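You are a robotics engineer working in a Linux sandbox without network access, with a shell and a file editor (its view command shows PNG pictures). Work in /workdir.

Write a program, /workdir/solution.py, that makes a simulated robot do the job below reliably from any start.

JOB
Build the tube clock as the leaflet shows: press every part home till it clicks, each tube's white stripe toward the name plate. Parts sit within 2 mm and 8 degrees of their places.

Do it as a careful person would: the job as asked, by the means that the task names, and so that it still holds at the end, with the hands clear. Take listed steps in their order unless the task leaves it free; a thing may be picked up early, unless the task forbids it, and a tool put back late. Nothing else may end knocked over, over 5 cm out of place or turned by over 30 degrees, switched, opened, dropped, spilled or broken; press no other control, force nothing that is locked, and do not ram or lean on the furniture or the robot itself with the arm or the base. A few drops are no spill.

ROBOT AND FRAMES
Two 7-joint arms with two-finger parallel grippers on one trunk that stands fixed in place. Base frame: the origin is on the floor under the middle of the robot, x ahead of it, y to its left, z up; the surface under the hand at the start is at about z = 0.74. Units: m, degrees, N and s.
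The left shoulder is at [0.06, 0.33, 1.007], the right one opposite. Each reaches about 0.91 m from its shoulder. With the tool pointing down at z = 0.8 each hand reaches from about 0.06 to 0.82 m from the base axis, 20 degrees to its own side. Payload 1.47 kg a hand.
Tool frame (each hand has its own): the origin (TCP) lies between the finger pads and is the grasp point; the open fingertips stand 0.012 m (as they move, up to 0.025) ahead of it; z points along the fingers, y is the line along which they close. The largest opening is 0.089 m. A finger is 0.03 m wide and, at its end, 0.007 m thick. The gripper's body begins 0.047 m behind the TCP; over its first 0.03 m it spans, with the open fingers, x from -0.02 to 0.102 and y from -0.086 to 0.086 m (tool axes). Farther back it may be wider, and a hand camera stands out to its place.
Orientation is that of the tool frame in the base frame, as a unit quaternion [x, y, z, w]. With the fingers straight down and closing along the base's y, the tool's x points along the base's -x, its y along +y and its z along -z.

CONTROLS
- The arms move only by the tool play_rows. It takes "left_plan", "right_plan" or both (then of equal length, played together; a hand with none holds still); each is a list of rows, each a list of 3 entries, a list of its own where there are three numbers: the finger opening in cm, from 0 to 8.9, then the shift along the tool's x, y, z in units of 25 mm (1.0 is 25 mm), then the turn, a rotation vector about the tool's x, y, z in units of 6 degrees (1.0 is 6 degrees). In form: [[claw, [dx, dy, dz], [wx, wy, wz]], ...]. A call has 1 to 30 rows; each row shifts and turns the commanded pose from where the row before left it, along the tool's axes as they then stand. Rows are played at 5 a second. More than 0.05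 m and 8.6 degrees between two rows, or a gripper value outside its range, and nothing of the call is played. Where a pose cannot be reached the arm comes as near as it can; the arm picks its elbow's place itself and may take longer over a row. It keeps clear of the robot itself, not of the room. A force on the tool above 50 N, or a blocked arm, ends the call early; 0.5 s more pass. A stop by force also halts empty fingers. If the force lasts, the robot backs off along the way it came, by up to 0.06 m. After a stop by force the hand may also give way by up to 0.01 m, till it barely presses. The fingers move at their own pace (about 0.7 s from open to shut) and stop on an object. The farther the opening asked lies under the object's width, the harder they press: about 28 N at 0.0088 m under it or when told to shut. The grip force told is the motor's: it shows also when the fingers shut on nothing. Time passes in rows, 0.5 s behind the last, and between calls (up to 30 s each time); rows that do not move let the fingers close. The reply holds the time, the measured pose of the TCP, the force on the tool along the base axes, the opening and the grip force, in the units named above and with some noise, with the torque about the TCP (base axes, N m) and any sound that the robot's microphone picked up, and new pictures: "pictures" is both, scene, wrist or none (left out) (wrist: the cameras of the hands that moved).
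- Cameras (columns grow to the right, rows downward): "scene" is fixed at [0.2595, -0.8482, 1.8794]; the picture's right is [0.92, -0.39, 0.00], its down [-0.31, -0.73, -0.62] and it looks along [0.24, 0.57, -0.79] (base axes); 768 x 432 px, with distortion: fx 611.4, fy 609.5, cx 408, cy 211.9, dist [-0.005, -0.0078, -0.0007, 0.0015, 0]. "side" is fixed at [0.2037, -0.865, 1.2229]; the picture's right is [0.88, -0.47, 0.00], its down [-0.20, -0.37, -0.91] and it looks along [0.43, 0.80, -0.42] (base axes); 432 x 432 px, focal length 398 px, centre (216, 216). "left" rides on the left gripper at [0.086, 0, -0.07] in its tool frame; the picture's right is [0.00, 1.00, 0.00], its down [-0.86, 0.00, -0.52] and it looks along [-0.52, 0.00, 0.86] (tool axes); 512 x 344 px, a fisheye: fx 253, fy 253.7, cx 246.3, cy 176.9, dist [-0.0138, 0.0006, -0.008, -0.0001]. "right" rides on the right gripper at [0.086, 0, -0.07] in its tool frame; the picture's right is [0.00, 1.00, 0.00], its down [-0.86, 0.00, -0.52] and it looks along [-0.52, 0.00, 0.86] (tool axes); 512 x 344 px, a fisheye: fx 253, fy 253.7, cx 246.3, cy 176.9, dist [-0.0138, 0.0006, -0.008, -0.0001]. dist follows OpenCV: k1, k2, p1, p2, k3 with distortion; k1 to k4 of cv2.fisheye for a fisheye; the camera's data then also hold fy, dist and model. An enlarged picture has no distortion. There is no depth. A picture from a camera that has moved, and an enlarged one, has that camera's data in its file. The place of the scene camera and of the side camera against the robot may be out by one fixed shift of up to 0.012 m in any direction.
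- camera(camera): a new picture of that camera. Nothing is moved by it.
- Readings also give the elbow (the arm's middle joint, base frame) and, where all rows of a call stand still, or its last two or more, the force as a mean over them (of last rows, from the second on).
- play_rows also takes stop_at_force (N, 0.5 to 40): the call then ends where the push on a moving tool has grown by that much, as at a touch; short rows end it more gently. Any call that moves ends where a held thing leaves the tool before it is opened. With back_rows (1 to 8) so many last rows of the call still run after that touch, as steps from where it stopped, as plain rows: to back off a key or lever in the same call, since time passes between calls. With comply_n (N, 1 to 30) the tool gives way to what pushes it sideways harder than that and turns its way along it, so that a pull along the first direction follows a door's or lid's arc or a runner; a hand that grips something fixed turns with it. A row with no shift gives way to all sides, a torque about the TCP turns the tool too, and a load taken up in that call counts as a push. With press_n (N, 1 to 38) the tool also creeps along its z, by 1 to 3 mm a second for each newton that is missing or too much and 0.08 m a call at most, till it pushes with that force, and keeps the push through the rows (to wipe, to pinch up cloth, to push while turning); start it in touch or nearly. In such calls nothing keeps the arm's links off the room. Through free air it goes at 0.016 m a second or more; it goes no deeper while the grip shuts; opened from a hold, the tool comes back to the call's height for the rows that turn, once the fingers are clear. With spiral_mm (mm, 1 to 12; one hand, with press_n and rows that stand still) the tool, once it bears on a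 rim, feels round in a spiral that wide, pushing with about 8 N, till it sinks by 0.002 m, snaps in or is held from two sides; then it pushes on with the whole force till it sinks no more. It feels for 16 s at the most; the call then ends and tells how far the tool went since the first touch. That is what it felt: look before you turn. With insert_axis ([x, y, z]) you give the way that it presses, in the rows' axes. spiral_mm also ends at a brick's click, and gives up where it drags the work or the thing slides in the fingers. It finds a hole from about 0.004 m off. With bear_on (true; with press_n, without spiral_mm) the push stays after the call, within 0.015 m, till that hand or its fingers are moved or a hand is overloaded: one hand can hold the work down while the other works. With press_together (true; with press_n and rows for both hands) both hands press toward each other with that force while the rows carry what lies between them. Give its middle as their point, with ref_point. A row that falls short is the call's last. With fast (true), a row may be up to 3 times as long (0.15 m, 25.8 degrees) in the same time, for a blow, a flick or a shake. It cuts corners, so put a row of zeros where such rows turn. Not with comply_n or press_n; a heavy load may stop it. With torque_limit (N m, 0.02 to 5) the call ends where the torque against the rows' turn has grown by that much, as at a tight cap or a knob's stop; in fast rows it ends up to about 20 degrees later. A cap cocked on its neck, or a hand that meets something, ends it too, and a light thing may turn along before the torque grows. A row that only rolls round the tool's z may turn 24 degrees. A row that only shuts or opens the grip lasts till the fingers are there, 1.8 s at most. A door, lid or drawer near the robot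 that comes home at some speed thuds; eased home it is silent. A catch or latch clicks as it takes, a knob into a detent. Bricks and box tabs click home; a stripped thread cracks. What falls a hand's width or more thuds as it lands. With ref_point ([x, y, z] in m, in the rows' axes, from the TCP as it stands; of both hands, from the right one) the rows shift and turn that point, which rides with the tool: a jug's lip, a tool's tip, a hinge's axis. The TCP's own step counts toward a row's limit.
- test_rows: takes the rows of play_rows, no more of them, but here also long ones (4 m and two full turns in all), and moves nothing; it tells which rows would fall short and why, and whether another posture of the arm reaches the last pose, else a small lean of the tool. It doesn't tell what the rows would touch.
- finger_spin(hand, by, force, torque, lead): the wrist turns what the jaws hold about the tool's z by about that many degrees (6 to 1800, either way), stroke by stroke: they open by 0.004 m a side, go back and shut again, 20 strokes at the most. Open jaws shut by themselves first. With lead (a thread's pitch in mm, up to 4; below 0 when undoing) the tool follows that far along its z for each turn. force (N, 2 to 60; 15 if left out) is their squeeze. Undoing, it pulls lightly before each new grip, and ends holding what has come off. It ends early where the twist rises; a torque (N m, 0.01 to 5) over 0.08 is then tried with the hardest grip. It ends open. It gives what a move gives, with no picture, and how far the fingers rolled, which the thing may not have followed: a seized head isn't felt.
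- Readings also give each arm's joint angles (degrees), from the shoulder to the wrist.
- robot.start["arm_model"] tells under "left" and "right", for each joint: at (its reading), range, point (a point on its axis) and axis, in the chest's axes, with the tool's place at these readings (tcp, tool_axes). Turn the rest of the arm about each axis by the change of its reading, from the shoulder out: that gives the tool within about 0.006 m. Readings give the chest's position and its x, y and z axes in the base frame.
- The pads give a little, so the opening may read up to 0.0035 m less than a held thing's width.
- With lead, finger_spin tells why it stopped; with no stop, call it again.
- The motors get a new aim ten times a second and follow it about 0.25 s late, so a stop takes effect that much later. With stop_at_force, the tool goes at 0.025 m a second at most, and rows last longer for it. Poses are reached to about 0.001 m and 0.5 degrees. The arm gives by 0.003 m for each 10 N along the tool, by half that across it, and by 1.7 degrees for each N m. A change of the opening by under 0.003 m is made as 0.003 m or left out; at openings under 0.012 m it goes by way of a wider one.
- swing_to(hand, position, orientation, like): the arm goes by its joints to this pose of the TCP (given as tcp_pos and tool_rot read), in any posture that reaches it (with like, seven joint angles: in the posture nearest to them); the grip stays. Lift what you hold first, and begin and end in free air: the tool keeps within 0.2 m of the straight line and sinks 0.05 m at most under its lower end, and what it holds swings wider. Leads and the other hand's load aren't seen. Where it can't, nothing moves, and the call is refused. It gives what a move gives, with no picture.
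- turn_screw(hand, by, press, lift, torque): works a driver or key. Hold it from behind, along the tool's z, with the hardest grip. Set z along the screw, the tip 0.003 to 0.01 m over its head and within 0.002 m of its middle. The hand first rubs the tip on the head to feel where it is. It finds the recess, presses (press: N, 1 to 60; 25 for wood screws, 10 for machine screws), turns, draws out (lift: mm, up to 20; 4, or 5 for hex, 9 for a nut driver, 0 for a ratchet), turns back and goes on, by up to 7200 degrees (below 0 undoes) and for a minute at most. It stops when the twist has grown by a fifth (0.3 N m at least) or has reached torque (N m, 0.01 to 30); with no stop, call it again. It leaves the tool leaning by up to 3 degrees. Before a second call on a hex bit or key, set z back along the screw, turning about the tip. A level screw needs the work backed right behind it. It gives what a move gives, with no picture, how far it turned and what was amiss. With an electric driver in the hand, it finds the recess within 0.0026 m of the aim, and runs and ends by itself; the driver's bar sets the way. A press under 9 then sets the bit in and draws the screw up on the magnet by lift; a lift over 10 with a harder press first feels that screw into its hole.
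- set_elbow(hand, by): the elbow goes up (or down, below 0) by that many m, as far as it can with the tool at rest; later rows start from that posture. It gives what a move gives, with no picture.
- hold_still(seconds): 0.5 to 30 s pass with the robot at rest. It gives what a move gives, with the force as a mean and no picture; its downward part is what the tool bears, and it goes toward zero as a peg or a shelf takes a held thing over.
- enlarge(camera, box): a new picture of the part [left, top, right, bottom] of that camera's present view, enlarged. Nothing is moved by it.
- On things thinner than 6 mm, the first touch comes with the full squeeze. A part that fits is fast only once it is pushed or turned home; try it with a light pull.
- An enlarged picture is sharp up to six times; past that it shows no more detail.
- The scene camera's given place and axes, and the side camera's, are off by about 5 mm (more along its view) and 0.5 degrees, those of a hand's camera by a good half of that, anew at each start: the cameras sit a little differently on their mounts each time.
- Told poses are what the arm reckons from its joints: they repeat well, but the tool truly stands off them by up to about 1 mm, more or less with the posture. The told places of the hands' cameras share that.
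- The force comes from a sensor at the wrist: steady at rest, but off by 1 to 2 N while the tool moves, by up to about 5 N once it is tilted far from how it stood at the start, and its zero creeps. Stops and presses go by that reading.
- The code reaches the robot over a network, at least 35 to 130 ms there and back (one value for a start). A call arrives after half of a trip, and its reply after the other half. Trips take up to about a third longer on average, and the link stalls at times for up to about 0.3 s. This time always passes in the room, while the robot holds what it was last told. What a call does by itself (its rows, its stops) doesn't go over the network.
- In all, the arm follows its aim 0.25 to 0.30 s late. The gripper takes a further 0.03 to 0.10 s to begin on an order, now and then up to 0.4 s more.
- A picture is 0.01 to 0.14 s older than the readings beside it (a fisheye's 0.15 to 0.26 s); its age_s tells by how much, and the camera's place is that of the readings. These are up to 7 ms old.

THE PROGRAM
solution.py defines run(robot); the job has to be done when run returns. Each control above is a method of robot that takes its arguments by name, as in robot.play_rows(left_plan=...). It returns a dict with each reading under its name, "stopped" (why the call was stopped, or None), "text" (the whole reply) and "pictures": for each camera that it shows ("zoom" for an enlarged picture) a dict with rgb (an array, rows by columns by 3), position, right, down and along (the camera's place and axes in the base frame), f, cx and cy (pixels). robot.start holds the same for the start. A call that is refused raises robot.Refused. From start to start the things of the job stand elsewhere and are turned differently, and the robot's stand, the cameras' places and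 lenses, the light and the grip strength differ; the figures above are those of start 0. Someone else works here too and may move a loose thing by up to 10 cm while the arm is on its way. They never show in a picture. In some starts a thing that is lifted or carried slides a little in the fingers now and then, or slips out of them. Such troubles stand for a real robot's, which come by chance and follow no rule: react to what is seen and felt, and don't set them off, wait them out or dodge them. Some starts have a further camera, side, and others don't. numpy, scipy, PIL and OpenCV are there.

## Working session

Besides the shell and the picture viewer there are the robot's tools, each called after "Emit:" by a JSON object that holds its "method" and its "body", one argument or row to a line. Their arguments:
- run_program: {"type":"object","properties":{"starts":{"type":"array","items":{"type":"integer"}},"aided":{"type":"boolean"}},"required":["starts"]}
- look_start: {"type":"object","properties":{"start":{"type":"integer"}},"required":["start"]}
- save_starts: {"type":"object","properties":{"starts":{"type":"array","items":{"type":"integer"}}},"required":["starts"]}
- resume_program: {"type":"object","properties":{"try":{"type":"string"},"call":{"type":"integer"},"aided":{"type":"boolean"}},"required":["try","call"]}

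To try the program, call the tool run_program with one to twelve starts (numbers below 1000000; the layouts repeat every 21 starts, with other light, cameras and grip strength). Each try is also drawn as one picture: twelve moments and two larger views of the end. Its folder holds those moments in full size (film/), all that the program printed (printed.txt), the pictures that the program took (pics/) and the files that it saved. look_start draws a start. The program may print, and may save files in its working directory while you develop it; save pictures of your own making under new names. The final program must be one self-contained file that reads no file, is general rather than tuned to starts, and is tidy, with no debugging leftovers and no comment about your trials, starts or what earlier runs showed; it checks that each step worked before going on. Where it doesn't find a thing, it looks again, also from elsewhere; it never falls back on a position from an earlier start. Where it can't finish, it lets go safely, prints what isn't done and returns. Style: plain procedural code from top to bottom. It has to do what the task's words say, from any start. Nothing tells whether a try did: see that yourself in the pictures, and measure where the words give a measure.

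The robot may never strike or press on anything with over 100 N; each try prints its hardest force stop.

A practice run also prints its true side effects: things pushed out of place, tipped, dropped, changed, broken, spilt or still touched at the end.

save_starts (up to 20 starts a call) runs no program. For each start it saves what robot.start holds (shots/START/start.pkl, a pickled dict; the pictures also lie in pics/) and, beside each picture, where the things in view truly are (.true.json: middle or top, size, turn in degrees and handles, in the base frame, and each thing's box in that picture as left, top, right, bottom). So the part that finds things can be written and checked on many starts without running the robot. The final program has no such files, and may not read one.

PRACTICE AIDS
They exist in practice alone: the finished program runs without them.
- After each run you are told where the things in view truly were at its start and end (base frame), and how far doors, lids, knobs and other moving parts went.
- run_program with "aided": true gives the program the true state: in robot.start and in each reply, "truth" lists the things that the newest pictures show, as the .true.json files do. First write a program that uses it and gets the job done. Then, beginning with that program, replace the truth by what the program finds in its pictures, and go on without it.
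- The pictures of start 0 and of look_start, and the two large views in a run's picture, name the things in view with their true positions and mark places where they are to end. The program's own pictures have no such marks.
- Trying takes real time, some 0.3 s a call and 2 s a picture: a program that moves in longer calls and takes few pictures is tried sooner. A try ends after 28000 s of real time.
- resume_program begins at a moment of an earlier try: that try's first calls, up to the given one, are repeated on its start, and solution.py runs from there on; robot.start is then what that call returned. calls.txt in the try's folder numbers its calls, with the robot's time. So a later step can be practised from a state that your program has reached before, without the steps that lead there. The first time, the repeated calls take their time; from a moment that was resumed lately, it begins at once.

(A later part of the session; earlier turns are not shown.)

```bash
cd /workdir; cat src/d_find.py src/e_motion.py
```

```text
# ---------------------------------------------------------------- finding things

# Red over green, blue over green and brightness, as logarithms against the table: middle and spread.
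COLOURS = {
    "table": ((0, 0, 0), (0.035, 0.03, 0.25)), "wood": ((0.5, -0.58, 0.2), (0.05, 0.07, 0.2)),
    "black": ((0.16, -0.1, -0.95), (0.12, 0.1, 0.33)), "brown": ((0.42, -0.26, -0.48), (0.1, 0.09, 0.22)),
    "red": ((1, -0.22, -0.7), (0.33, 0.08, 0.4)), "blue": ((-0.08, 0.27, -0.55), (0.18, 0.13, 0.25)),
    "yellow": ((0.42, -0.95, 0), (0.08, 0.38, 0.3)), "green": ((-0.3, -0.55, -0.42), (0.27, 0.16, 0.22)),
    "brass": ((0.46, -0.9, 0.1), (0.05, 0.14, 0.35)), "shade": ((0.25, -0.45, -0.45), (0.14, 0.2, 0.25)),
    "orange": ((0.8, -0.6, -0.4), (0.15, 0.22, 0.28)), "navy": ((0.13, 0.03, -0.86), (0.1, 0.18, 0.3)),
    "silver": ((0.27, -0.22, 0.45), (0.05, 0.05, 0.4)), "white": ((0.28, -0.24, 0.25), (0.05, 0.05, 0.5)),
    "beige": ((0.28, -0.25, 0.1), (0.05, 0.05, 0.22)), "smoke": ((0.23, -0.14, -0.17), (0.04, 0.04, 0.15)),
    "glass": ((0.14, -0.09, -0.21), (0.09, 0.08, 0.3)), "gleam": ((0.29, -0.62, 0.6), (0.05, 0.1, 0.2)),
}
# Two more layers of evidence follow these: for brass in any light, and for the table or a wooden rack.
LAYER = {colour: number for number, colour in enumerate([*COLOURS, "gold", "ground"])}

# The colours that give a thing away, each with the height (mm) at which it shows on an upright thing.
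# The first shows however the thing lies.
KEYS = {"timer": {"red": 8}, "logic": {"blue": 8, "silver": 15}, "buzzer": {"yellow": 8, "black": 16},
        "power": {"green": 8, "yellow": 17}, "hood": {"smoke": 26}, "knob": {"brass": 14},
        "lamp": {"orange": 34}, "tube": {"black": 12, "beige": 50}, "plinth": {"black": 24}}
ROUND = ("knob", "lamp", "tube")
# The turns by which a thing may have tipped over, each with how far (mm) it is then off the table.
TIPS = {"lamp": [(90 * Y, 0), (45 * Y, 7)], "tube": [(88 * Y, 0)], "knob": [(90 * Y, 0)],
        "hood": [(90 * X, 0), (180 * X, 0)],
        **dict.fromkeys(MODULES, [(180 * X, 0), (110 * X, 0), (-110 * X, 0), (105 * Y, 0), (-105 * Y, 0)])}

# Maps of the table have a value for each of these points.
CELL = 2 * MM
GRID = np.dstack(np.meshgrid(np.arange(0.25, 1.05, CELL), np.arange(-0.75, 0.8, CELL), [TABLE_Z], indexing="ij"))
FLAT = np.zeros(GRID.shape[:2], np.float32)


def cell_of(points):
    """Row and column of points in the maps of the table."""
    cells = np.round((np.asarray(points)[..., :2] - GRID[0, 0, :2]) / CELL).astype(int)
    return tuple(np.moveaxis(cells.clip(0, np.array(GRID.shape[:2]) - 1), -1, 0))


def table_colour(layers):
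    """The colour of a picture's bluish part, which is the table wherever that is in view."""
    red, _, blue = layers
    bluish = blue >= min(1.25, np.quantile(blue / (red + 2), 0.9)) * (red + 2)
    return np.array([np.median(layer[bluish]) + 1 for layer in layers])


def weigh_colours(picture, thinning=1):
    """The picture, with every so many pixels kept, and how strongly each speaks for each colour."""
    picture = dict(picture, **{key: picture[key] / thinning for key in ("f", "fy", "cx", "cy") if key in picture})
    picture["free"] = picture["free"][::thinning, ::thinning]
    picture["layers"] = [layer[::thinning, ::thinning] for layer in picture["layers"]]
    logs = [np.log(layer / float(level) + 0.1) for layer, level in zip(picture["layers"], picture["table"])]
    features = logs[0] - logs[1], logs[2] - logs[1], logs[1]
    density = np.stack([(1 + sum(((feature - m) / s) ** 2 for feature, m, s in zip(features, middle, spread)) / 6) ** -4
                        / float(np.prod(spread)) for middle, spread in COLOURS.values()])
    others = density[1:].mean(0) + 2
    evidence = np.log(density / (0.5 * density[0] + others)).clip(-1.5, 1.5)
    evidence[0] = np.log(density[0] / others).clip(-2, 0.7)
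    gold = evidence[[LAYER["brass"], LAYER["shade"], LAYER["gleam"]]].max(0)
    ground = np.maximum(evidence[0], evidence[LAYER["wood"]].clip(-2, 0.4))
    return dict(picture, evidence=(np.r_[evidence, [gold, ground]] * picture["free"]).astype(np.float16), relief=FLAT)


def table_map(pictures, colour, height):
    """How strongly the pictures speak for a colour at a height (mm) over each cell of the table."""
    total, weight = -0.3, 0.3
    for picture in pictures:
        pixels = np.array([project(picture, row + np.outer(relief + height * MM, Z))
                           for row, relief in zip(GRID, picture["relief"])], np.float32)
        evidence, free = (cv2.remap(layer.astype(np.float32), pixels, None, cv2.INTER_LINEAR)
                          for layer in (picture["evidence"][LAYER[colour]], picture["free"]))
        nearness = (0.4 / np.linalg.norm(GRID - picture["pose"][:3, 3], axis=-1)) ** 2
        total, weight = total + nearness * evidence, weight + nearness * free
    return total / weight


def corners_of(solids, pose):
    return place(pose, np.concatenate([corners for _, corners, _ in solids]))


def middle_of(solids, pose):
    corners = corners_of(solids, np.eye(4))
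    return place(pose, (corners.min(0) + corners.max(0)) / 2)


def lowest(solids, pose):
    return corners_of(solids, pose)[:, 2].min()


def resting(solids, turn, spot):
    """The pose of a thing that is turned so and rests with its middle over the spot."""
    x, y, _ = spot - middle_of(solids, turn)
    return shift(x, y, spot[2] - lowest(solids, turn)) @ turn


def agreement(pictures, solids, pose, shifts):
    """For each shift of the pose, how well the thing's colours and the bare ground round it match the pictures."""
    middle, total, weight = middle_of(solids, pose), 0, 1e-9
    layers = np.array([LAYER["ground"]] + [LAYER[colour] for colour, _, _ in solids])
    for picture in pictures:
        scale = picture["f"] / np.linalg.norm(middle - picture["pose"][:3, 3])
        rim = int(3 * MM * scale + 1.5)
        pixels = project(picture, corners_of(solids, pose))
        corner, size = pixels.min(0).astype(int) - rim, np.ptp(pixels, axis=0).astype(int) + 2 * rim + 2
        labels = draw_solids(dict(picture, cx=picture["cx"] - corner[0], cy=picture["cy"] - corner[1]),
                             solids, pose, size[::-1])
        rows, columns = np.nonzero(cv2.dilate(labels, np.ones((2 * rim + 1,) * 2, np.uint8)))
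        chosen = np.linspace(0, len(rows) - 1, min(len(rows), 250 + 50 * len(solids))).astype(int)
        rows, columns = rows[chosen], columns[chosen]
        moves = np.round(project(picture, middle + shifts) - project(picture, middle)).astype(int) + corner
        at = tuple((moves[:, k, None] + index).clip(0, limit - 1)
                   for k, index, limit in zip((1, 0), (rows, columns), picture["free"].shape))
        labels = labels[rows, columns]
        share = np.where(labels > 0, 1 / max(1, np.sum(labels > 0)), 0.5 / max(1, np.sum(labels == 0)))
        seen = picture["free"][at] @ (share * (labels > 0))
        total = total + scale * (seen * (picture["evidence"][(layers[labels],) + at] @ share) - 0.1 * (1 - seen))
        weight = weight + scale * (0.9 * seen + 0.1)
    return total / weight


def rank(pictures, solids, poses, radius):
    """Each pose shifted, within a radius, to where it matches the pictures best; with its score, the best first."""
    steps = np.linspace(-radius, radius, 2 * int(min(radius / (1.5 * MM), 6)) + 1)
    shifts = np.stack(np.meshgrid(steps, steps, [0]), -1).reshape(-1, 3)
    found = []
    for pose in poses:
        scores = agreement(pictures, solids, pose, shifts) - (0.15 if tilt_of(pose) > 5 else 0)
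        found.append((scores.max(), shift(*shifts[scores.argmax()]) @ pose))
    return sorted(found, key=lambda entry: -entry[0])


def match(pictures, solids, poses, radius):
    """The best score and pose of a thing that is within a radius, and a few degrees of yaw, of one of the poses."""
    score, pose = rank(pictures, solids, poses, radius)[0]
    for yaw_step in 4, 1.5:
        radius = max(radius / 3, 1.6 * MM)
        poses = [turned_about(middle_of(solids, pose), k * yaw_step) @ pose for k in (0, -1, 1, -2, 2)]
        score, pose = rank(pictures, solids, poses, radius)[0]
    return score, pose


def match_freely(pictures, solids, pose):
    """Like match, for a thing that may lie askew on something else. It takes pictures from two sides."""
    ray = middle_of(solids, pose) - pictures[-1]["pose"][:3, 3]
    turn, shifts, best = np.eye(4), np.outer(np.linspace(-0.06, 0.06, 61), ray / np.linalg.norm(ray)), -np.inf
    for spread in np.geomspace(1, 0.15, 150):
        scores = np.mean([agreement([picture], solids, turn @ pose, shifts) for picture in pictures], 0)
        if scores.max() > best:
            best, pose = scores.max(), shift(*shifts[scores.argmax()]) @ turn @ pose
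        middle = middle_of(solids, pose)
        turn = shift(*middle) @ spin(RANDOM.normal(size=3), 15 * spread) @ shift(*-middle)
        shifts = RANDOM.normal(size=(60, 3)) * 3 * MM * spread
    return best, shift(z=max(0, TABLE_Z - lowest(solids, pose))) @ pose


def ways_to_rest(kind, spot, fallen):
    """The poses in which a thing may be found at a spot: upright and, if asked for, fallen over."""
    return [shift(z=height * MM) @ resting(SHAPES[kind], spin(Z, yaw) @ spin(tip, 1), spot)
            for tip, height in [(0 * Y, 0)] + (TIPS[kind] if fallen else [])
            for yaw in ([0] if kind in ROUND and tip[1] % 180 == 0 else range(0, 360, 15))]


def candidates(pictures, kind, allowed, count):
    """The places at which a kind's colours show best, with bare ground round them."""
    sizes = np.ptp(corners_of(SHAPES[kind], np.eye(4)), axis=0)
    upright = np.mean([table_map(pictures, colour, height) for colour, height in KEYS[kind].items()], 0)
    fallen, bare = table_map(pictures, next(iter(KEYS[kind])), 8), 0.6 * table_map(pictures, "ground", 8)
    blur = 0.25 * sizes[:2].min() / CELL
    strength = np.max([cv2.GaussianBlur(colours - bare, (0, 0), blur)
                       + cv2.GaussianBlur(1.7 * bare - colours, (0, 0), 5 * blur) for colours in (upright, fallen)], 0)
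    strength[~allowed] = -np.inf
    spots = []
    for _ in range(count):
        cell = np.unravel_index(strength.argmax(), strength.shape)
        spots.append(GRID[cell] + pictures[0]["relief"][cell] * Z)
        strength[np.linalg.norm((GRID - spots[-1])[..., :2], axis=-1) < max(0.5 * sizes.max(), 0.025)] = -np.inf
    return spots


def best_views(pictures, spot):
    """The three nearest pictures that show a spot."""
    seeing = [picture for picture in pictures if sample(picture["free"], project(picture, spot[None]), 0)[0]]
    return sorted(seeing, key=lambda picture: np.linalg.norm(picture["pose"][:3, 3] - spot))[:3]


def search(pictures, kind, solids, allowed, count, fallen=False):
    """The likeliest poses of things of a kind, each with its score, the best first."""
    radius = {"plinth": 0.06, "hood": 0.05}.get(kind, 0.015)
    found = [match(best_views(pictures, spot), solids, ways_to_rest(kind, spot, fallen), radius)
             for spot in candidates(pictures, kind, allowed, count) if best_views(pictures, spot)]
    return sorted(found, key=lambda entry: -entry[0])


def stripe_heading(picture, pose):
    """Which way a standing tube's white stripe faces, or None if the picture does not show it."""
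    angles = heading(picture["pose"][:3, 3] - pose[:3, 3]) + np.arange(-84, 85)
    ring = 11 * MM * np.stack([np.cos(np.radians(angles)), np.sin(np.radians(angles)), 0 * angles], 1)
    pixels = project(picture, pose[:3, 3] + ring[:, None] + np.outer(np.arange(10, 14.1, 0.5) * MM, Z))
    light = np.median(np.log(sample(np.min(picture["layers"], 0), pixels) + 8), 1)
    sums = np.convolve(light, np.ones(8) / 8, "valid")
    contrast = np.minimum(sums[12:-20], sums[20:-12]) - np.maximum(sums[:-32], sums[32:])
    if contrast.max() < 0.5:
        return None
    near = np.abs(np.arange(len(light)) - contrast.argmax() - 19.5) < 16
    whiteness = (light[near] - light[near].min()) / np.ptp(light[near])
    return np.average(angles[near], weights=np.clip(whiteness - 0.35, 0, 0.3))


def knob_by_bore(pictures, pose):
    """A knob's pose, end for end as the dark bore in its foot tells, judged by the end that shows best."""
    ends = pose, pose @ shift(z=0.015) @ spin(Y, 180)

    def facing(view):
        camera = place(inverse(ends[view[1]]), view[0]["pose"][:3, 3])
        return -camera[2] / np.linalg.norm(camera)

    picture, end = max(product(pictures, (0, 1)), key=facing)
    middle, ring = (np.median(sample(picture["layers"][1], project(picture, place(ends[end], circle))))
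                    for _, circle, _ in (lathe("gold", 0, 0, [(0, radius)]) for radius in (1.5, 7)))
    return ends[end if middle < 0.75 * ring else 1 - end]


# ---------------------------------------------------------------- arms

ARMS = {}
SIDE = {"left": 1, "right": -1}
SWING_Z = 0.95
SWING_RADIUS = 0.64
WRIST = -0.22 * Z
WRIST_UNDERSIDE = 0.045 * np.array(list(product((-1, 0, 1), (-1, 0, 1), [-1])))


class Setback(Exception):
    """A step did not work and has to be tried afresh."""


def take_readings(reply):
    """Keep the newest readings of both arms, and whether the part in a hand was heard to click."""
    for hand, arm in ARMS.items():
        if arm["load"] and "snap" in str(reply.get("heard")):
            arm["load"]["clicked"] = True
        if hand + "_tcp_pos" in reply:
            arm["tool"] = shift(*reply[hand + "_tcp_pos"])
            arm["tool"][:3, :3] = Rotation.from_quat(reply[hand + "_tool_rot"]).as_matrix()
            arm["gap"] = reply[hand + "_finger_gap"]
            arm["joints"] = np.array(reply[hand + "_joint angles"])
    return reply


def learn_arms(start):
    for hand in HANDS:
        model, chest = start["arm_model"][hand], np.array(start["chest position"])
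        rest = shift(*(chest + model["tcp"]))
        rest[:3, :3] = Rotation.from_matrix(np.array(model["tool_axes"]).T).as_matrix()
        axes = np.array(model["axis"])
        ARMS[hand] = {"at": np.array(model["at"]), "range": np.array(model["range"]), "rest": rest,
                      "points": chest + model["point"], "axes": axes / np.linalg.norm(axes, axis=1)[:, None],
                      "opening": start[hand + "_finger_gap"], "lens": start["pictures"][hand], "fix": np.eye(4),
                      "load": None, "parked": False}
    take_readings(start)
    for arm in ARMS.values():
        arm["mount"] = inverse(arm["tool"]) @ camera_pose(arm["lens"])
        arm["aim"] = arm["tool"]


def nearest_hand(point):
    return min(HANDS, key=lambda hand: np.linalg.norm(point - ARMS[hand]["points"][0]))


def arm_chain(hand, joints):
    """The tool's pose and each joint's point and axis at these joint angles."""
    arm, moved, points, axes = ARMS[hand], np.eye(4), [], []
    for point, axis, angle in zip(arm["points"], arm["axes"], joints - arm["at"]):
        points.append(place(moved, point))
        axes.append(moved[:3, :3] @ axis)
        link = spin(axis, angle)
        link[:3, 3] = point - link[:3, :3] @ point
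        moved = moved @ link
    return moved @ arm["rest"], np.array(points), np.array(axes)


def joints_for(hand, tool):
    """Joint angles of the elbow-up posture for a tool pose, or None if it is out of easy reach."""
    arm = ARMS[hand]
    wrist = place(tool, -0.25 * Z) - arm["points"][0]
    joints = np.array([heading(wrist) * arm["axes"][0, 2], 20, 0, 90, 0, 70, 0])
    now, _, axes = arm_chain(hand, joints)
    joints[6] = heading([now[:3, 0] @ tool[:3, 0], np.cross(now[:3, 0], tool[:3, 0]) @ axes[6]])
    low, high = arm["range"][:, 0] + 10, arm["range"][:, 1] - 10
    ease = np.array([1, 1, 0.35, 1, 0.6, 1, 1])
    for _ in range(25):
        now, points, axes = arm_chain(hand, joints)
        miss = np.r_[tool[:3, 3] - now[:3, 3], 0.25 * cv2.Rodrigues(tool[:3, :3] @ now[:3, :3].T)[0].ravel()]
        if np.linalg.norm(miss) < 0.3 * MM:
            joints[6] = wrap(joints[6])
            return joints if np.all((low < joints) & (joints < high)) else None
        jacobian = np.vstack([np.cross(axes, now[:3, 3] - points).T, 0.25 * axes.T]) * ease
        change = np.degrees(jacobian.T @ np.linalg.solve(jacobian @ jacobian.T + 2e-4 * np.eye(6), miss)) * ease
        joints = joints + change * min(1, 25 / np.abs(change).max())
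    return None


def tool_down(yaw, lean=0.0):
    """The tool pointing down with its camera toward yaw, leaning so that the camera rises."""
    return spin(Z, yaw) @ spin(Y, -lean) @ spin(X, 180)


def raised(pose, height):
    return shift(z=height) @ pose


def drawn_in(hand, tool, point, radius):
    """A tool pose moved level toward the shoulder till a point of its frame is within a radius of it."""
    outward = (place(tool, point) - ARMS[hand]["points"][0])[:2]
    return shift(*outward * min(0, radius / np.linalg.norm(outward) - 1)) @ tool


def overhead(hand, tool):
    """The pose over a tool pose from which the arm swings clear of everything."""
    return drawn_in(hand, raised(tool, max(0, SWING_Z - tool[2, 3])), np.zeros(3), SWING_RADIUS)


def check_load(hand):
    arm = ARMS[hand]
    if arm["load"] and not arm["load"]["clicked"] and arm["gap"] < arm["load"]["width"] - 3.5 * MM:
        raise Setback(f"the {arm['load']['kind']} slipped")


def play(robot, hand, poses, **options):
    """Lead the tool through poses, one a row. Unless the options ask for one, a stop is a setback."""
    arm, rows = ARMS[hand], []
    for pose in poses:
        step, arm["aim"] = inverse(arm["aim"]) @ pose, pose
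        rows.append([arm["opening"] * 100, (step[:3, 3] / 0.025).tolist(), (turn_vector(step) / 6).tolist()])
    for first in range(0, len(rows), 30):
        reply = take_readings(robot.play_rows(**{hand + "_plan": rows[first:first + 30]}, **options))
        if reply["stopped"]:
            break
    short = np.linalg.norm(arm["aim"][:3, 3] - arm["tool"][:3, 3]) > 5 * MM
    if reply["stopped"] or short or "press_n" in options:
        arm["aim"] = arm["tool"]
    check_load(hand)
    if not options and (reply["stopped"] or short):
        raise Setback(f"the {hand} arm was held up: {reply['stopped'] or 'it fell short'}")
    return reply


def stay(robot, hand, rows, **options):
    return play(robot, hand, [ARMS[hand]["aim"]] * rows, **options)


def move_straight(robot, hand, goal, pace=0.035, **options):
    """Move the tool along a line, by pace (m) a row."""
    start = ARMS[hand]["aim"]
    way, turn = goal[:3, 3] - start[:3, 3], turn_vector(inverse(start) @ goal)
    count = int(max(np.linalg.norm(way) / pace, np.linalg.norm(turn) / 8)) + 1
    poses = [shift(*way * k / count) @ start @ spin(turn, k / count) for k in range(1, count + 1)]
    return play(robot, hand, poses, **options)


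def set_opening(robot, hand, opening):
    ARMS[hand]["opening"] = float(np.clip(opening, 0, 0.089))
    return stay(robot, hand, 2)


def joint_path(hand, goal):
    """Poses on a straight line to a goal, along which the tool turns as the joints would turn it."""
    arm, joints, path = ARMS[hand], joints_for(hand, goal), []
    if joints is None:
        raise Setback("a pose is out of reach")
    way, turning = (goal - arm["aim"])[:3, 3], joints - arm["joints"]
    for share in np.linspace(0, 1, int(max(np.linalg.norm(way) / 0.03, np.abs(turning).sum() / 7)) + 2):
        path.append(arm_chain(hand, arm["joints"] + share * turning)[0])
        path[-1][:3, 3] = arm["aim"][:3, 3] + share * way
    return path


def swing(robot, hand, goal):
    """Take the tool to a pose in free air, by way of the poses overhead."""
    arm, over = ARMS[hand], overhead(hand, goal)
    if not np.allclose(overhead(hand, arm["aim"]), arm["aim"], atol=2 * MM):
        move_straight(robot, hand, overhead(hand, arm["aim"]))
    path = joint_path(hand, over)
    try:
        reply = take_readings(robot.swing_to(
            hand=hand, position=over[:3, 3].tolist(), orientation=Rotation.from_matrix(over[:3, :3]).as_quat().tolist(),
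            like=joints_for(hand, over).tolist()))
    except robot.Refused:
        reply = play(robot, hand, path + [over])
    arm["aim"] = arm["tool"] if reply["stopped"] else over
    check_load(hand)
    if reply["stopped"]:
        raise Setback(f"the {hand} arm was held up: {reply['stopped']}")
    if not np.allclose(over, goal):
        move_straight(robot, hand, goal)


def park(robot, hand):
    if not ARMS[hand]["parked"]:
        swing(robot, hand, shift(0.28, 0.5 * SIDE[hand], 1.03) @ tool_down(35 * SIDE[hand]))
        ARMS[hand]["parked"] = True


def travel(robot, hand, goal):
    """Swing one arm to a pose, with the other out of its way."""
    park(robot, OTHER[hand])
    ARMS[hand]["parked"] = False
    swing(robot, hand, goal)


def prepare(hand, picture):
    """Add to a hand camera's picture its pose, smoothed layers, the table's colour and where the hand hides nothing."""
    arm, wide = ARMS[hand], picture.get("model") == "fisheye"
    mount = arm["tool"] @ arm["mount"]
    picture = remount(dict(picture, pose=camera_pose(dict(picture, position=mount[:3, 3])), mount=mount), arm["fix"])
    free = draw_solids(picture, hand_solids(arm["gap"])[:7], arm["tool"], picture["rgb"].shape[:2]) == 0
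    if wide:
        rows, columns = np.indices(free.shape)
        free &= np.hypot(columns - picture["cx"], rows - picture["cy"]) < picture["f"]
    picture["free"] = cv2.erode(free.astype(np.uint8), np.ones((15, 15), np.uint8), borderValue=0)
    picture["layers"] = cv2.split(cv2.GaussianBlur(picture["rgb"].astype(np.float32), (0, 0), 0.8))
    # A close-up may show no table at all; then the colour that this camera saw last still holds.
    colour = table_colour(picture["layers"])
    if wide or np.ptp(np.log(colour / arm["table"])) < 0.15:
        arm["table"] = colour
    return dict(picture, table=arm["table"])


def wide_view(robot, hand):
    take_readings(robot.hold_still(seconds=0.5))
    return prepare(hand, robot.camera(camera=hand)["pictures"][hand])


def close_up(robot, hand, points, margin=0.012):
    """An enlarged picture around points of the base frame."""
    arm = ARMS[hand]
    take_readings(robot.hold_still(seconds=0.5))
    lens = dict(arm["lens"], pose=arm["tool"] @ arm["mount"])
    pixels = project(lens, points)
    distance = np.linalg.norm(np.mean(points, 0) - lens["pose"][:3, 3])
    size = np.array(lens["rgb"].shape[1::-1])
    half = np.clip(np.ptp(pixels, axis=0).max() / 2 + margin * lens["f"] / distance, 43, 150)
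    middle = np.clip((pixels.min(0) + pixels.max(0)) / 2, half, size - half)
    box = np.r_[middle - half, middle + half].astype(int).tolist()
    return prepare(hand, robot.enlarge(camera=hand, box=box)["pictures"]["zoom"])
```

```bash
cd /workdir; cat src/f_world.py src/g_plan.py
```

```text
# ---------------------------------------------------------------- what is where

WORLD = {"plinth": None, "measured": False, "seated": [], "setbacks": 0}
# Where the TCP goes to look over the table (ahead, to its own side), and how far the tool leans there.
VIEWS = ((0.4, 0.45, 45), (0.68, 0.42, 35), (0.66, 0.12, 35), (0.41, 0.08, 45))
WORK_AREA = (np.abs(GRID[..., 0] - 0.64) < 0.32) & (np.abs(GRID[..., 1]) < 0.7)
# Scores of a wide view above which a tall part is taken to stand there.
LIKELY = {"hood": 0.2, "lamp": -0.7, "tube": -0.1}


def untraced(solids, pose):
    return [(colour, place(pose, corners), False) for colour, corners, _ in solids]


def assembly():
    """The plinth with the parts that sit on it, as one thing."""
    return SHAPES["plinth"] + [solid for kind, seat in WORLD["seated"] for solid in untraced(SHAPES[kind], seat)]


def widened(heights, margin):
    return cv2.dilate(heights, cv2.getStructuringElement(cv2.MORPH_ELLIPSE, (2 * round(margin / CELL) + 1,) * 2))


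def footprint(solids, pose, margin):
    """A map of a thing's heights over the table, widened by a margin."""
    heights = FLAT.copy()
    for _, corners, _ in sorted(untraced(solids, pose), key=lambda solid: solid[1][:, 2].max()):
        hull = cv2.convexHull(np.stack(cell_of(corners)[::-1], 1).astype(np.int32))
        cv2.fillConvexPoly(heights, hull, corners[:, 2].max() - TABLE_Z)
    return widened(heights, margin)


def relief():
    """A map of the heights of the plinth and what sits on it."""
    return footprint(assembly(), WORLD["plinth"], 0)


def discount_plinth(picture):
    """Let the colours that belong on the plinth count as bare ground in a weighed picture."""
    labels = draw_solids(picture, assembly(), WORLD["plinth"], picture["free"].shape)
    rows, columns = np.nonzero(labels)
    evidence, layers = picture["evidence"], np.array([LAYER[colour] for colour, _, _ in assembly()])
    expected = evidence[layers[labels[rows, columns] - 1], rows, columns]
    evidence[:, rows, columns] = (evidence[:, rows, columns] - 1.3 * expected.clip(0)).clip(-1.5)
    evidence[LAYER["table"], rows, columns] = evidence[LAYER["ground"], rows, columns] = expected.clip(max=0.4)
    return dict(picture, relief=relief())


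def map_heights(pictures):
    """How high things stand on the table: racks and small things by a rule of thumb, large ones as steep slopes."""
    bare = table_map(pictures, "table", 8)
    bare[footprint(SHAPES["plinth"], WORLD["plinth"], 0.014) > 0] = 1
    covered = (bare < -1.1).astype(np.uint8)
    large = cv2.morphologyEx(covered, cv2.MORPH_OPEN, np.ones((35, 35), np.uint8))
    wood = (table_map(pictures, "wood", 15) > 0).astype(np.uint8)
    wood = cv2.morphologyEx(wood, cv2.MORPH_OPEN, np.ones((4, 4), np.uint8))
    wood = cv2.morphologyEx(wood, cv2.MORPH_CLOSE, np.ones((9, 9), np.uint8))
    WORLD["fixed"] = np.maximum(0.015 * wood, 0.02 * large + 2.5 * CELL * cv2.distanceTransform(large, cv2.DIST_L2, 3))
    WORLD["loose"] = np.maximum(0.02 * covered * (1 - widened(wood, 0.006)), 0.0005 * (bare < -0.5))


def note_part(kind, pose):
    WORLD["loose"] = np.maximum(WORLD["loose"], footprint(SHAPES[kind], pose, 0.002))


def forget_part(kind, pose):
    """Take a part out of the map of obstacles, and its place out of the lists of finds."""
    under = footprint(SHAPES[kind], pose, 0.006)
    blobs = cv2.connectedComponents((WORLD["loose"] > 0).astype(np.uint8))[1]
    WORLD["loose"][np.isin(blobs, blobs[under > 0]) & (widened(under, 0.014) > 0)] = 0
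    spot = middle_of(SHAPES[kind], pose)
    for other, finds in WORLD["finds"].items():
        finds[:] = [(score, find) for score, find in finds
                    if np.hypot(*(middle_of(SHAPES[other], find) - spot)[:2]) > (0.05 if other == "hood" else 0.015)]


def fit_plinth(picture, solids, plinth, slack):
    """The plinth's pose in a picture, fitted from further and further off till it agrees; and the share that does."""
    best = plinth, 0
    for x, y in sorted(product((0, -4, 4, -8, 8, -12, 12), repeat=2), key=np.linalg.norm):
        if best[1] < 0.7:
            fit = fit_pose([picture], solids, plinth @ shift(x * MM, y * MM), slack)[:2]
            best = max(best, fit, key=lambda entry: entry[1])
    return best


def fit_mount(pictures, plinth):
    """From views of the plinth: its pose, the share of its outline that agrees and the correction of the camera."""
    rings = [(colour, corners, traced and len(corners) > 4) for colour, corners, traced in assembly()]
    seen = [fit_plinth(picture, rings, plinth, [4, 4, 4, 0, 0, 2])[0] for picture in pictures]
    plinth = shift(*np.mean(seen, 0)[:2, 3], TABLE_Z) @ spin(Z, heading(np.mean(seen, 0)[:3, 0]))
    offsets = [(plinth - pose)[:3, 3] @ picture["mount"][:3, :3] for pose, picture in zip(seen, pictures)]
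    fix = shift(*np.mean(offsets, 0))
    for solids, reach in (rings, 3), (assembly(), 1):
        views = [remount(picture, fix) for picture in pictures]
        plinth, share, more = fit_pose(views, solids, plinth, [3, 3, 0, 0, 0, 2], reach, [2, 2, 3, 0.3, 0.3, 0.3])
        fix = fix @ more
    return plinth, share, fix


def calibrate(robot, hand):
    """Measure the plinth from three sides, and from this how the hand's camera sits on its mount."""
    arm, plinth, pictures = ARMS[hand], WORLD["plinth"], []
    outward = heading(plinth[:3, 3] - arm["points"][0]) + (0, 25, -25)[WORLD["setbacks"] % 3]
    for side, along in (-120, 0.03), (0, -0.03), (120, 0):
        tool = shift(*place(plinth, [along, 0, 0.15 + along])) @ tool_down(outward + side)
        travel(robot, hand, shift(*overhead(hand, tool)[:2, 3] - tool[:2, 3]) @ tool)
        pictures.append(close_up(robot, hand, corners_of(SHAPES["plinth"], plinth), 0))
    plinth, share, fix = fit_mount(pictures, plinth)
    if share < 0.5:
        raise Setback("the plinth could not be measured")
    WORLD["plinth"], arm["fix"] = plinth, arm["fix"] @ fix


def find_plinth(robot, pictures):
    """Find the plinth in wide views, and measure it unless it stands where it stood."""
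    score, plinth = search(pictures, "plinth", assembly(), WORK_AREA, 2)[0]
    if WORLD["measured"]:
        known = WORLD["plinth"]
        if score < rank(best_views(pictures, known[:3, 3]), assembly(), [known], 0.008)[0][0] + 0.08:
            return
    if score < -0.4:
        raise Setback("the plinth is not to be seen")
    WORLD.update(plinth=plinth, measured=False)
    for hand in HANDS[::-1]:
        calibrate(robot, hand)
    WORLD["measured"] = True


def survey(robot, kinds):
    """Look over the table with both hands for the plinth, the parts still needed and what is in the way.

    After repeated setbacks the views are taken from other places."""
    pictures, aslant = [], (0, 0, 1, -1)[WORLD["setbacks"] % 4]
    for hand in HANDS:
        set_opening(robot, hand, 0.089)
        for ahead, aside, lean in VIEWS:
            position = shift(ahead, (aside + 0.07 * aslant) * SIDE[hand], 1.03)
            travel(robot, hand, position @ tool_down(-15 * aslant * SIDE[hand], lean))
            pictures.append(weigh_colours(wide_view(robot, hand)))
    find_plinth(robot, pictures)
    map_heights(pictures)
    pictures = [discount_plinth(picture) for picture in pictures]
    # After a setback any part may have fallen over, or onto the plinth.
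    troubled, off_plinth = WORLD["setbacks"] > 0, footprint(SHAPES["plinth"], WORLD["plinth"], 0.004) == 0
    allowed = WORK_AREA & (WORLD["fixed"] < 0.03) & (off_plinth | troubled)
    WORLD["finds"] = {
        kind: search(pictures, kind, SHAPES[kind], allowed, kinds.count(kind) + 5, troubled or kind == "lamp")
        for kind in dict.fromkeys(kinds)}
    for kind, least in LIKELY.items():
        for score, pose in WORLD["finds"].get(kind, [])[:kinds.count(kind)]:
            if score > least:
                note_part(kind, pose)


# ---------------------------------------------------------------- planning grasps

IMPOSSIBLE = 1000
LIFT = 0.09
SOCKET_HEIGHT = 0.0305
ALL_ROUND = range(0, 360, 15)
# These parts settle upright by themselves when they are let go at a tilt.
SQUAT = (*MODULES, "knob")
SYMMETRY = {"hood": (0, 180), "knob": ALL_ROUND, "lamp": ALL_ROUND}


def grip(start, end, width, directions, floor=1.5, ceiling=999, lean=-1, cost=0, roll=0):
    """A way to hold a part, in mm and degrees in its own frame.

    start, end: the line that the pads touch. directions: where the hand's camera may face.
    floor, ceiling: the heights between which the fingers stay. lean: the most at which it can still be pressed home.
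    cost: how little the grip is liked. roll: how far it is turned about the part's length."""
    return {"line": np.linspace(start, end, 12) * MM, "width": width * MM, "span": np.array([floor, ceiling]) * MM,
            "turns": [spin(X, roll) @ spin(Z, direction) for direction in directions], "lean": lean, "cost": cost,
            "margin": (5 if start[2] == end[2] else 2) * MM}


def module_grips(kind, x, y, width, top):
    """A module is pressed home by its tallest component, and can be moved by the edges of its board too."""
    length = MODULES[kind][1]
    return [grip((x, y, 7.6), (x, y, top), width, (0, 180), floor=8.5, lean=10),
            grip((1 - length / 2, 0, 6.8), (length / 2 - 1, 0, 6.8), 23, (0, 180), cost=8),
            grip((0, -10.5, 6.8), (0, 10.5, 6.8), length, (90, 270), cost=8)]


GRIPS = {
    "timer": module_grips("timer", -2, 1.8, 18, 13.6), "logic": module_grips("logic", -7, 1.6, 17, 15.6),
    "buzzer": module_grips("buzzer", 0, 2, 16, 16.5), "power": module_grips("power", -6, 1.5, 17, 18),
    "hood": [grip((0, 0, 4), (0, 0, 26), 40, (0, 180), floor=4, lean=10)],
    "knob": [grip((0, 0, 0), (0, 0, 15), 22, ALL_ROUND, lean=20)],
    "lamp": [grip((0, 0, 9), (0, 0, 25), 11, ALL_ROUND, floor=9, lean=60),
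             grip((0, 0, 7), (0, 0, 25), 11, ALL_ROUND, lean=60, cost=5),
             grip((0, 0, 26), (0, 0, 39), 8, ALL_ROUND, floor=26, lean=60, cost=25)],
    # The glass has twelve facets, and sits best in the fingers when held across two of them.
    "tube": [grip((0, 0, 28), (0, 0, 54), 18.5, range(15, 360, 30), floor=28, lean=20),
             grip((0, 0, 28), (0, 0, 54), 18.5, (0, 180), floor=28, cost=3)],
}
# Grips that leave the top of a part free for the other hand, whose fingertips stay above HEAD_FLOOR.
FOOT_GRIPS = {
    **dict.fromkeys(MODULES, [grip((0, 0, 0), (0, 0, 6), 20.6, (0, 180), floor=-99, ceiling=5.8)]),
    "knob": [grip((0, 0, 0), (0, 0, 7), 22, range(0, 360, 30), floor=-99, ceiling=6.3)],
    "hood": [grip((x, 0, 2), (x, 0, 26), 40, (0, 180), floor=-99) for x in (-50, 50)]
    + [grip((x, -20, 13), (x, 20, 13), 26.3, (0, 180), floor=-99, roll=90) for x in (-75, 75)],
}
HEAD_FLOOR = 9 * MM
MEETING = shift(0.48, 0, 1.1)


def lay_pads(way, turn, pose, ground):
    """The tool's pose in the part's frame that covers a grip's line best at a given turn, and the length covered."""
    tip, outside = tip_reach(way["width"]), way["width"] / 2 + 0.013
    across, deep = np.meshgrid(np.linspace(-12, 12, 9) * MM, np.arange(-8, 25, 0.5) * MM)
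    origins = way["line"].mean(0) - place(turn, np.stack([across.ravel(), 0 * deep.ravel(), tip - deep.ravel()], 1))
    corners = origins[:, None] + place(turn, list(product((-0.015, 0.015), (-outside, outside), (tip, tip - 0.03))))
    floor, ceiling = way["span"]
    levels, heights = corners[..., 2], place(pose, corners)[..., 2]
    clear = ((floor < levels) & (levels < ceiling) & (heights > ground + 1.5 * MM)).all(1)
    line = (way["line"] - origins[:, None]) @ turn[:3, :3]
    inside = np.minimum(0.015 - np.abs(line[..., 0]), 0.015 - np.abs(line[..., 2] - tip + 0.015))
    cover = clear * np.clip(inside / way["margin"], 0, 1).mean(1) * np.linalg.norm(way["line"][-1] - way["line"][0])
    best = np.argmax(cover - 0.05 * np.abs(across.ravel()) - 0.001 * deep.ravel())
    return shift(*origins[best]) @ turn, cover[best]


def rough_grasps(kind, pose):
    """Grasps right across a part however it lies, also off its middle or shallow, to get it out of a tight spot."""
    corners, found = corners_of(SHAPES[kind], pose), []
    for direction in ALL_ROUND:
        local = place(spin(Z, -direction), corners)
        (_, width, height), middle = np.ptp(local, axis=0), (local.min(0) + local.max(0)) / 2
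        for lean, aside, share in product((0, 20, 40), (0, -6, 6, -11, 11), (0.1, 0.35, 0.6)) if width < 0.06 else []:
            tool = spin(Z, direction) @ shift(*middle) @ tool_down(0, lean) @ shift(aside * MM, 0, -tip_reach(width))
            tips = place(tool, [[side, 0, tip_reach(width)] for side in (-0.015, 0.015)])
            tool = raised(tool, corners[:, 2].min() + max(1.5 * MM, share * height) - tips[:, 2].min())
            found.append((30 + 600 * width + 0.5 * lean + abs(aside) + 40 * share, inverse(pose) @ tool, width))
    return found


def grasps(kind, pose, aim):
    """The ways to take a part where it rests, each as cost, tool pose in the part's frame and width."""
    ground, pressing, found = max(TABLE_Z, lowest(SHAPES[kind], pose)), aim == "seat", []
    if ground > TABLE_Z + 0.018:
        ground = max(ground, TABLE_Z + SOCKET_HEIGHT)
    for way in FOOT_GRIPS.get(kind, []) if aim == "hand over" else GRIPS[kind]:
        for start in way["turns"]:
            askew = abs((pose @ start)[2, 1])
            for lean in range(-180, 180, 5) if askew < (0.2 if pressing else 0.6) else []:
                turn = start @ tool_down(0, lean)
                slant = 180 - tilt_of(pose @ turn)
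                if slant < 58 and not (pressing and abs(lean) > way["lean"]):
                    grasp, cover = lay_pads(way, turn, pose, ground)
                    if cover > 2 * MM:
                        cost = way["cost"] + 0.3 * slant + 50 * askew + 0.4 * abs(lean) * pressing + 0.06 / cover
                        found.append((cost, grasp, way["width"]))
    return sorted(found + (rough_grasps(kind, pose) if aim == "as it lies" else []), key=lambda entry: entry[0])


@cache
def hand_points(gap):
    """Points all over the gripper, the closer together the nearer to the fingertips."""
    points = []
    for _, corners, _ in hand_solids(gap):
        low, high = corners.min(0), corners.max(0)
        step = 3 * MM if high[2] > -0.01 else 8 * MM
        grid = np.stack(np.meshgrid(*(np.linspace(a, b, int((b - a) / step) + 2) for a, b in zip(low, high))), -1)
        points.append(grid[((grid == low) | (grid == high)).any(-1)])
    return np.concatenate(points)


def obstacles():
    """Maps of the heights to keep above, with wider and wider margins, each with the cost of not doing so."""
    heights = np.max([WORLD["fixed"], WORLD["loose"], relief()], 0).astype(np.float32)
    return [(cost, widened(heights, margin) + TABLE_Z)
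            for cost, margin in ((IMPOSSIBLE, 0), (25, 0.002), (10, 0.006), (4, 0.016))]


def clearance(points, heights):
    return np.min(points[:, 2] - heights[cell_of(points)])


def effort(hand, tool, gap, maps):
    """The cost of a tool pose, from the arm's stretch and the room round the hand."""
    stretch = np.linalg.norm(place(tool, WRIST) - ARMS[hand]["points"][0])
    if not 0.27 < stretch < 0.725:
        return IMPOSSIBLE
    points = place(tool, hand_points(gap))
    cells = cell_of(points)
    crowding = sum(cost for cost, heights in maps if (heights[cells] > points[:, 2]).any())
    return crowding + 20 * abs(stretch - 0.5) + 300 * max(0, stretch - 0.68, 0.35 - stretch)


def outlook(hand, tool):
    """The pose from which the camera sees, past the fingers, the place that a tool pose works on."""
    back = tool @ shift(-0.04, 0, -LIFT)
    return drawn_in(hand, raised(back, max(0, tool[2, 3] + LIFT - back[2, 3])), WRIST, 0.69)


def can_reach(hand, tool, maps):
    """Whether the arm gets to a pose with its wrist joint clear of the table and what stands on it."""
    joints = joints_for(hand, tool)
    return joints is not None and clearance(arm_chain(hand, joints)[1][5] + WRIST_UNDERSIDE, maps[0][1]) > 0


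def can_visit(hand, tool, maps):
    return (effort(hand, tool, 0.05, maps[:2]) < IMPOSSIBLE
            and all(can_reach(hand, pose, maps) for pose in (tool, overhead(hand, tool))))


def can_work(hand, tool, maps):
    return (can_visit(hand, outlook(hand, tool), maps)
            and all(can_reach(hand, raised(tool, up), maps) for up in (0, LIFT)))


def head_grasp(kind):
    """The grasp by which a hand takes a part over from the other, and its width."""
    way = GRIPS[kind][0]
    return shift(*way["line"][0, :2], HEAD_FLOOR + tip_reach(way["width"])) @ tool_down(0), way["width"]


def meeting(hand, kind, grasp):
    """A pose in which a hand can offer a part to the other, or None."""
    second, turn = head_grasp(kind)[0], np.eye(4)
    ways = [(grasp - second)[:3, 2], grasp[:3, 0]]
    turn[:3, :3] = Rotation.align_vectors([-SIDE[hand] * Y, Z], ways, weights=[100, 1])[0].as_matrix()
    for roll in 0, 45, -45, 90, -90, 135, -135, 180:
        pose = MEETING @ spin(Y, roll) @ turn
        if all(joints_for(holder, pose @ hold @ shift(z=-back)) is not None
               for holder, hold in ((hand, grasp), (OTHER[hand], second)) for back in (0, LIFT)):
            return pose
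    return None


def attitude(kind, pose, grasp, aim):
    """How a part is let go at the origin, for each of the aims: "seat", "upright", "hand over" and "as it lies"."""
    if aim == "as it lies":
        return resting(SHAPES[kind], pose, np.zeros(3))
    if aim == "upright" and tilt_of(pose) > 45 and kind in SQUAT:
        lean = heading([-grasp[2, 2], grasp[2, 0]])
        return resting(SHAPES[kind], grasp @ spin(Y, -np.clip(lean, -25, 25)) @ inverse(grasp), np.zeros(3))
    return np.eye(4)


def best_move(kind, pose, aim, places, maps):
    """The cheapest way to carry a part to one of the places, which come with costs of their own, or None."""
    least, move, passing = IMPOSSIBLE, None, aim == "hand over"
    for cost, grasp, width in grasps(kind, pose, aim) if places else []:
        turn = attitude(kind, pose, grasp, aim)
        letting_go = turn @ (head_grasp(kind)[0] if passing else grasp)
        slant = 180 - tilt_of(letting_go)
        if aim != "seat":
            cost += 0.005 * slant ** 2
        for hand in HANDS if cost < least and slant < 62 else []:
            # After setbacks chance has a say, so that the same way is not tried over and over.
            taking = cost + effort(hand, pose @ grasp, width + 0.012, maps) + 6 * WORLD["setbacks"] * RANDOM.random()
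            if taking >= least:
                continue
            placer = OTHER[hand] if passing else hand
            totals = np.array([taking + extra + effort(placer, at @ letting_go, width + 0.006, maps)
                               for extra, at in places])
            if totals.min() >= least or not can_work(hand, pose @ grasp, maps):
                continue
            if passing and meeting(hand, kind, grasp) is None:
                continue
            for k in totals.argsort()[:6]:
                if totals[k] < least and can_work(placer, places[k][1] @ letting_go, maps):
                    least = totals[k] - 1
                    move = {"hand": hand, "kind": kind, "grasp": grasp, "width": width, "aim": aim,
                            "target": places[k][1] @ turn}
    return move


def free_places(kind, pose, hand, maps):
    """Roomy places on the table for a part to wait at, handy for an arm, each with its cost."""
    room = CELL * cv2.distanceTransform((maps[0][1] <= np.float32(TABLE_Z)).astype(np.uint8), cv2.DIST_L2, 3)
    needed = max(0.03, np.linalg.norm(np.ptp(corners_of(SHAPES[kind], np.eye(4)), axis=0)) / 2)
    stretch = np.linalg.norm((GRID - ARMS[hand]["points"][0])[..., :2], axis=-1)
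    cost = (500 * np.maximum(0, needed + 0.05 - room) + 400 * np.maximum(0, np.abs(stretch - 0.5) - 0.1)
            + 20 * np.linalg.norm(GRID - pose[:3, 3], axis=-1))
    cost[(room < needed) | (GRID[..., 0] < 0.37 + needed) | ~WORK_AREA] = IMPOSSIBLE
    spots = []
    while len(spots) < 5 and cost.min() < IMPOSSIBLE:
        spots.append((cost.min(), GRID[np.unravel_index(cost.argmin(), cost.shape)]))
        cost[np.linalg.norm(GRID - spots[-1][1], axis=-1) < 0.12] = IMPOSSIBLE
    return [(cost, shift(*spot) @ spin(Z, yaw)) for cost, spot in spots for yaw in range(0, 360, 30)]


def plan_move(kind, pose, seat, ready):
    """The next move for a part: to its seat if it is ready and that can be done, else to a better place."""
    maps, hand = obstacles(), nearest_hand(seat[:3, 3])
    seats = [(0, seat @ spin(Z, yaw)) for yaw in SYMMETRY.get(kind, (0,))] if ready else []
    handy, lying = free_places(kind, pose, hand, maps), resting(SHAPES[kind], pose, np.zeros(3))
    anywhere = handy + [(cost + 30, at) for cost, at in free_places(kind, pose, OTHER[hand], maps)]
    aims = {"seat": seats, "upright": handy if tilt_of(pose) < 140 else [],
            "hand over": anywhere if tilt_of(pose) > 45 else []}
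    for aim, places in aims.items():
        move = best_move(kind, pose, aim, places, maps)
        if not move and places and tilt_of(pose) > 70:
            onward = (entry for entry in handy if best_move(kind, entry[1] @ lying, aim, places, maps))
            move = best_move(kind, pose, "as it lies", list(islice(onward, 6)), maps)
        if move:
            return move
    move = best_move(kind, pose, "as it lies", anywhere, maps)
    if not move:
        raise Setback(f"there is no way to take the {kind}")
    return move
```

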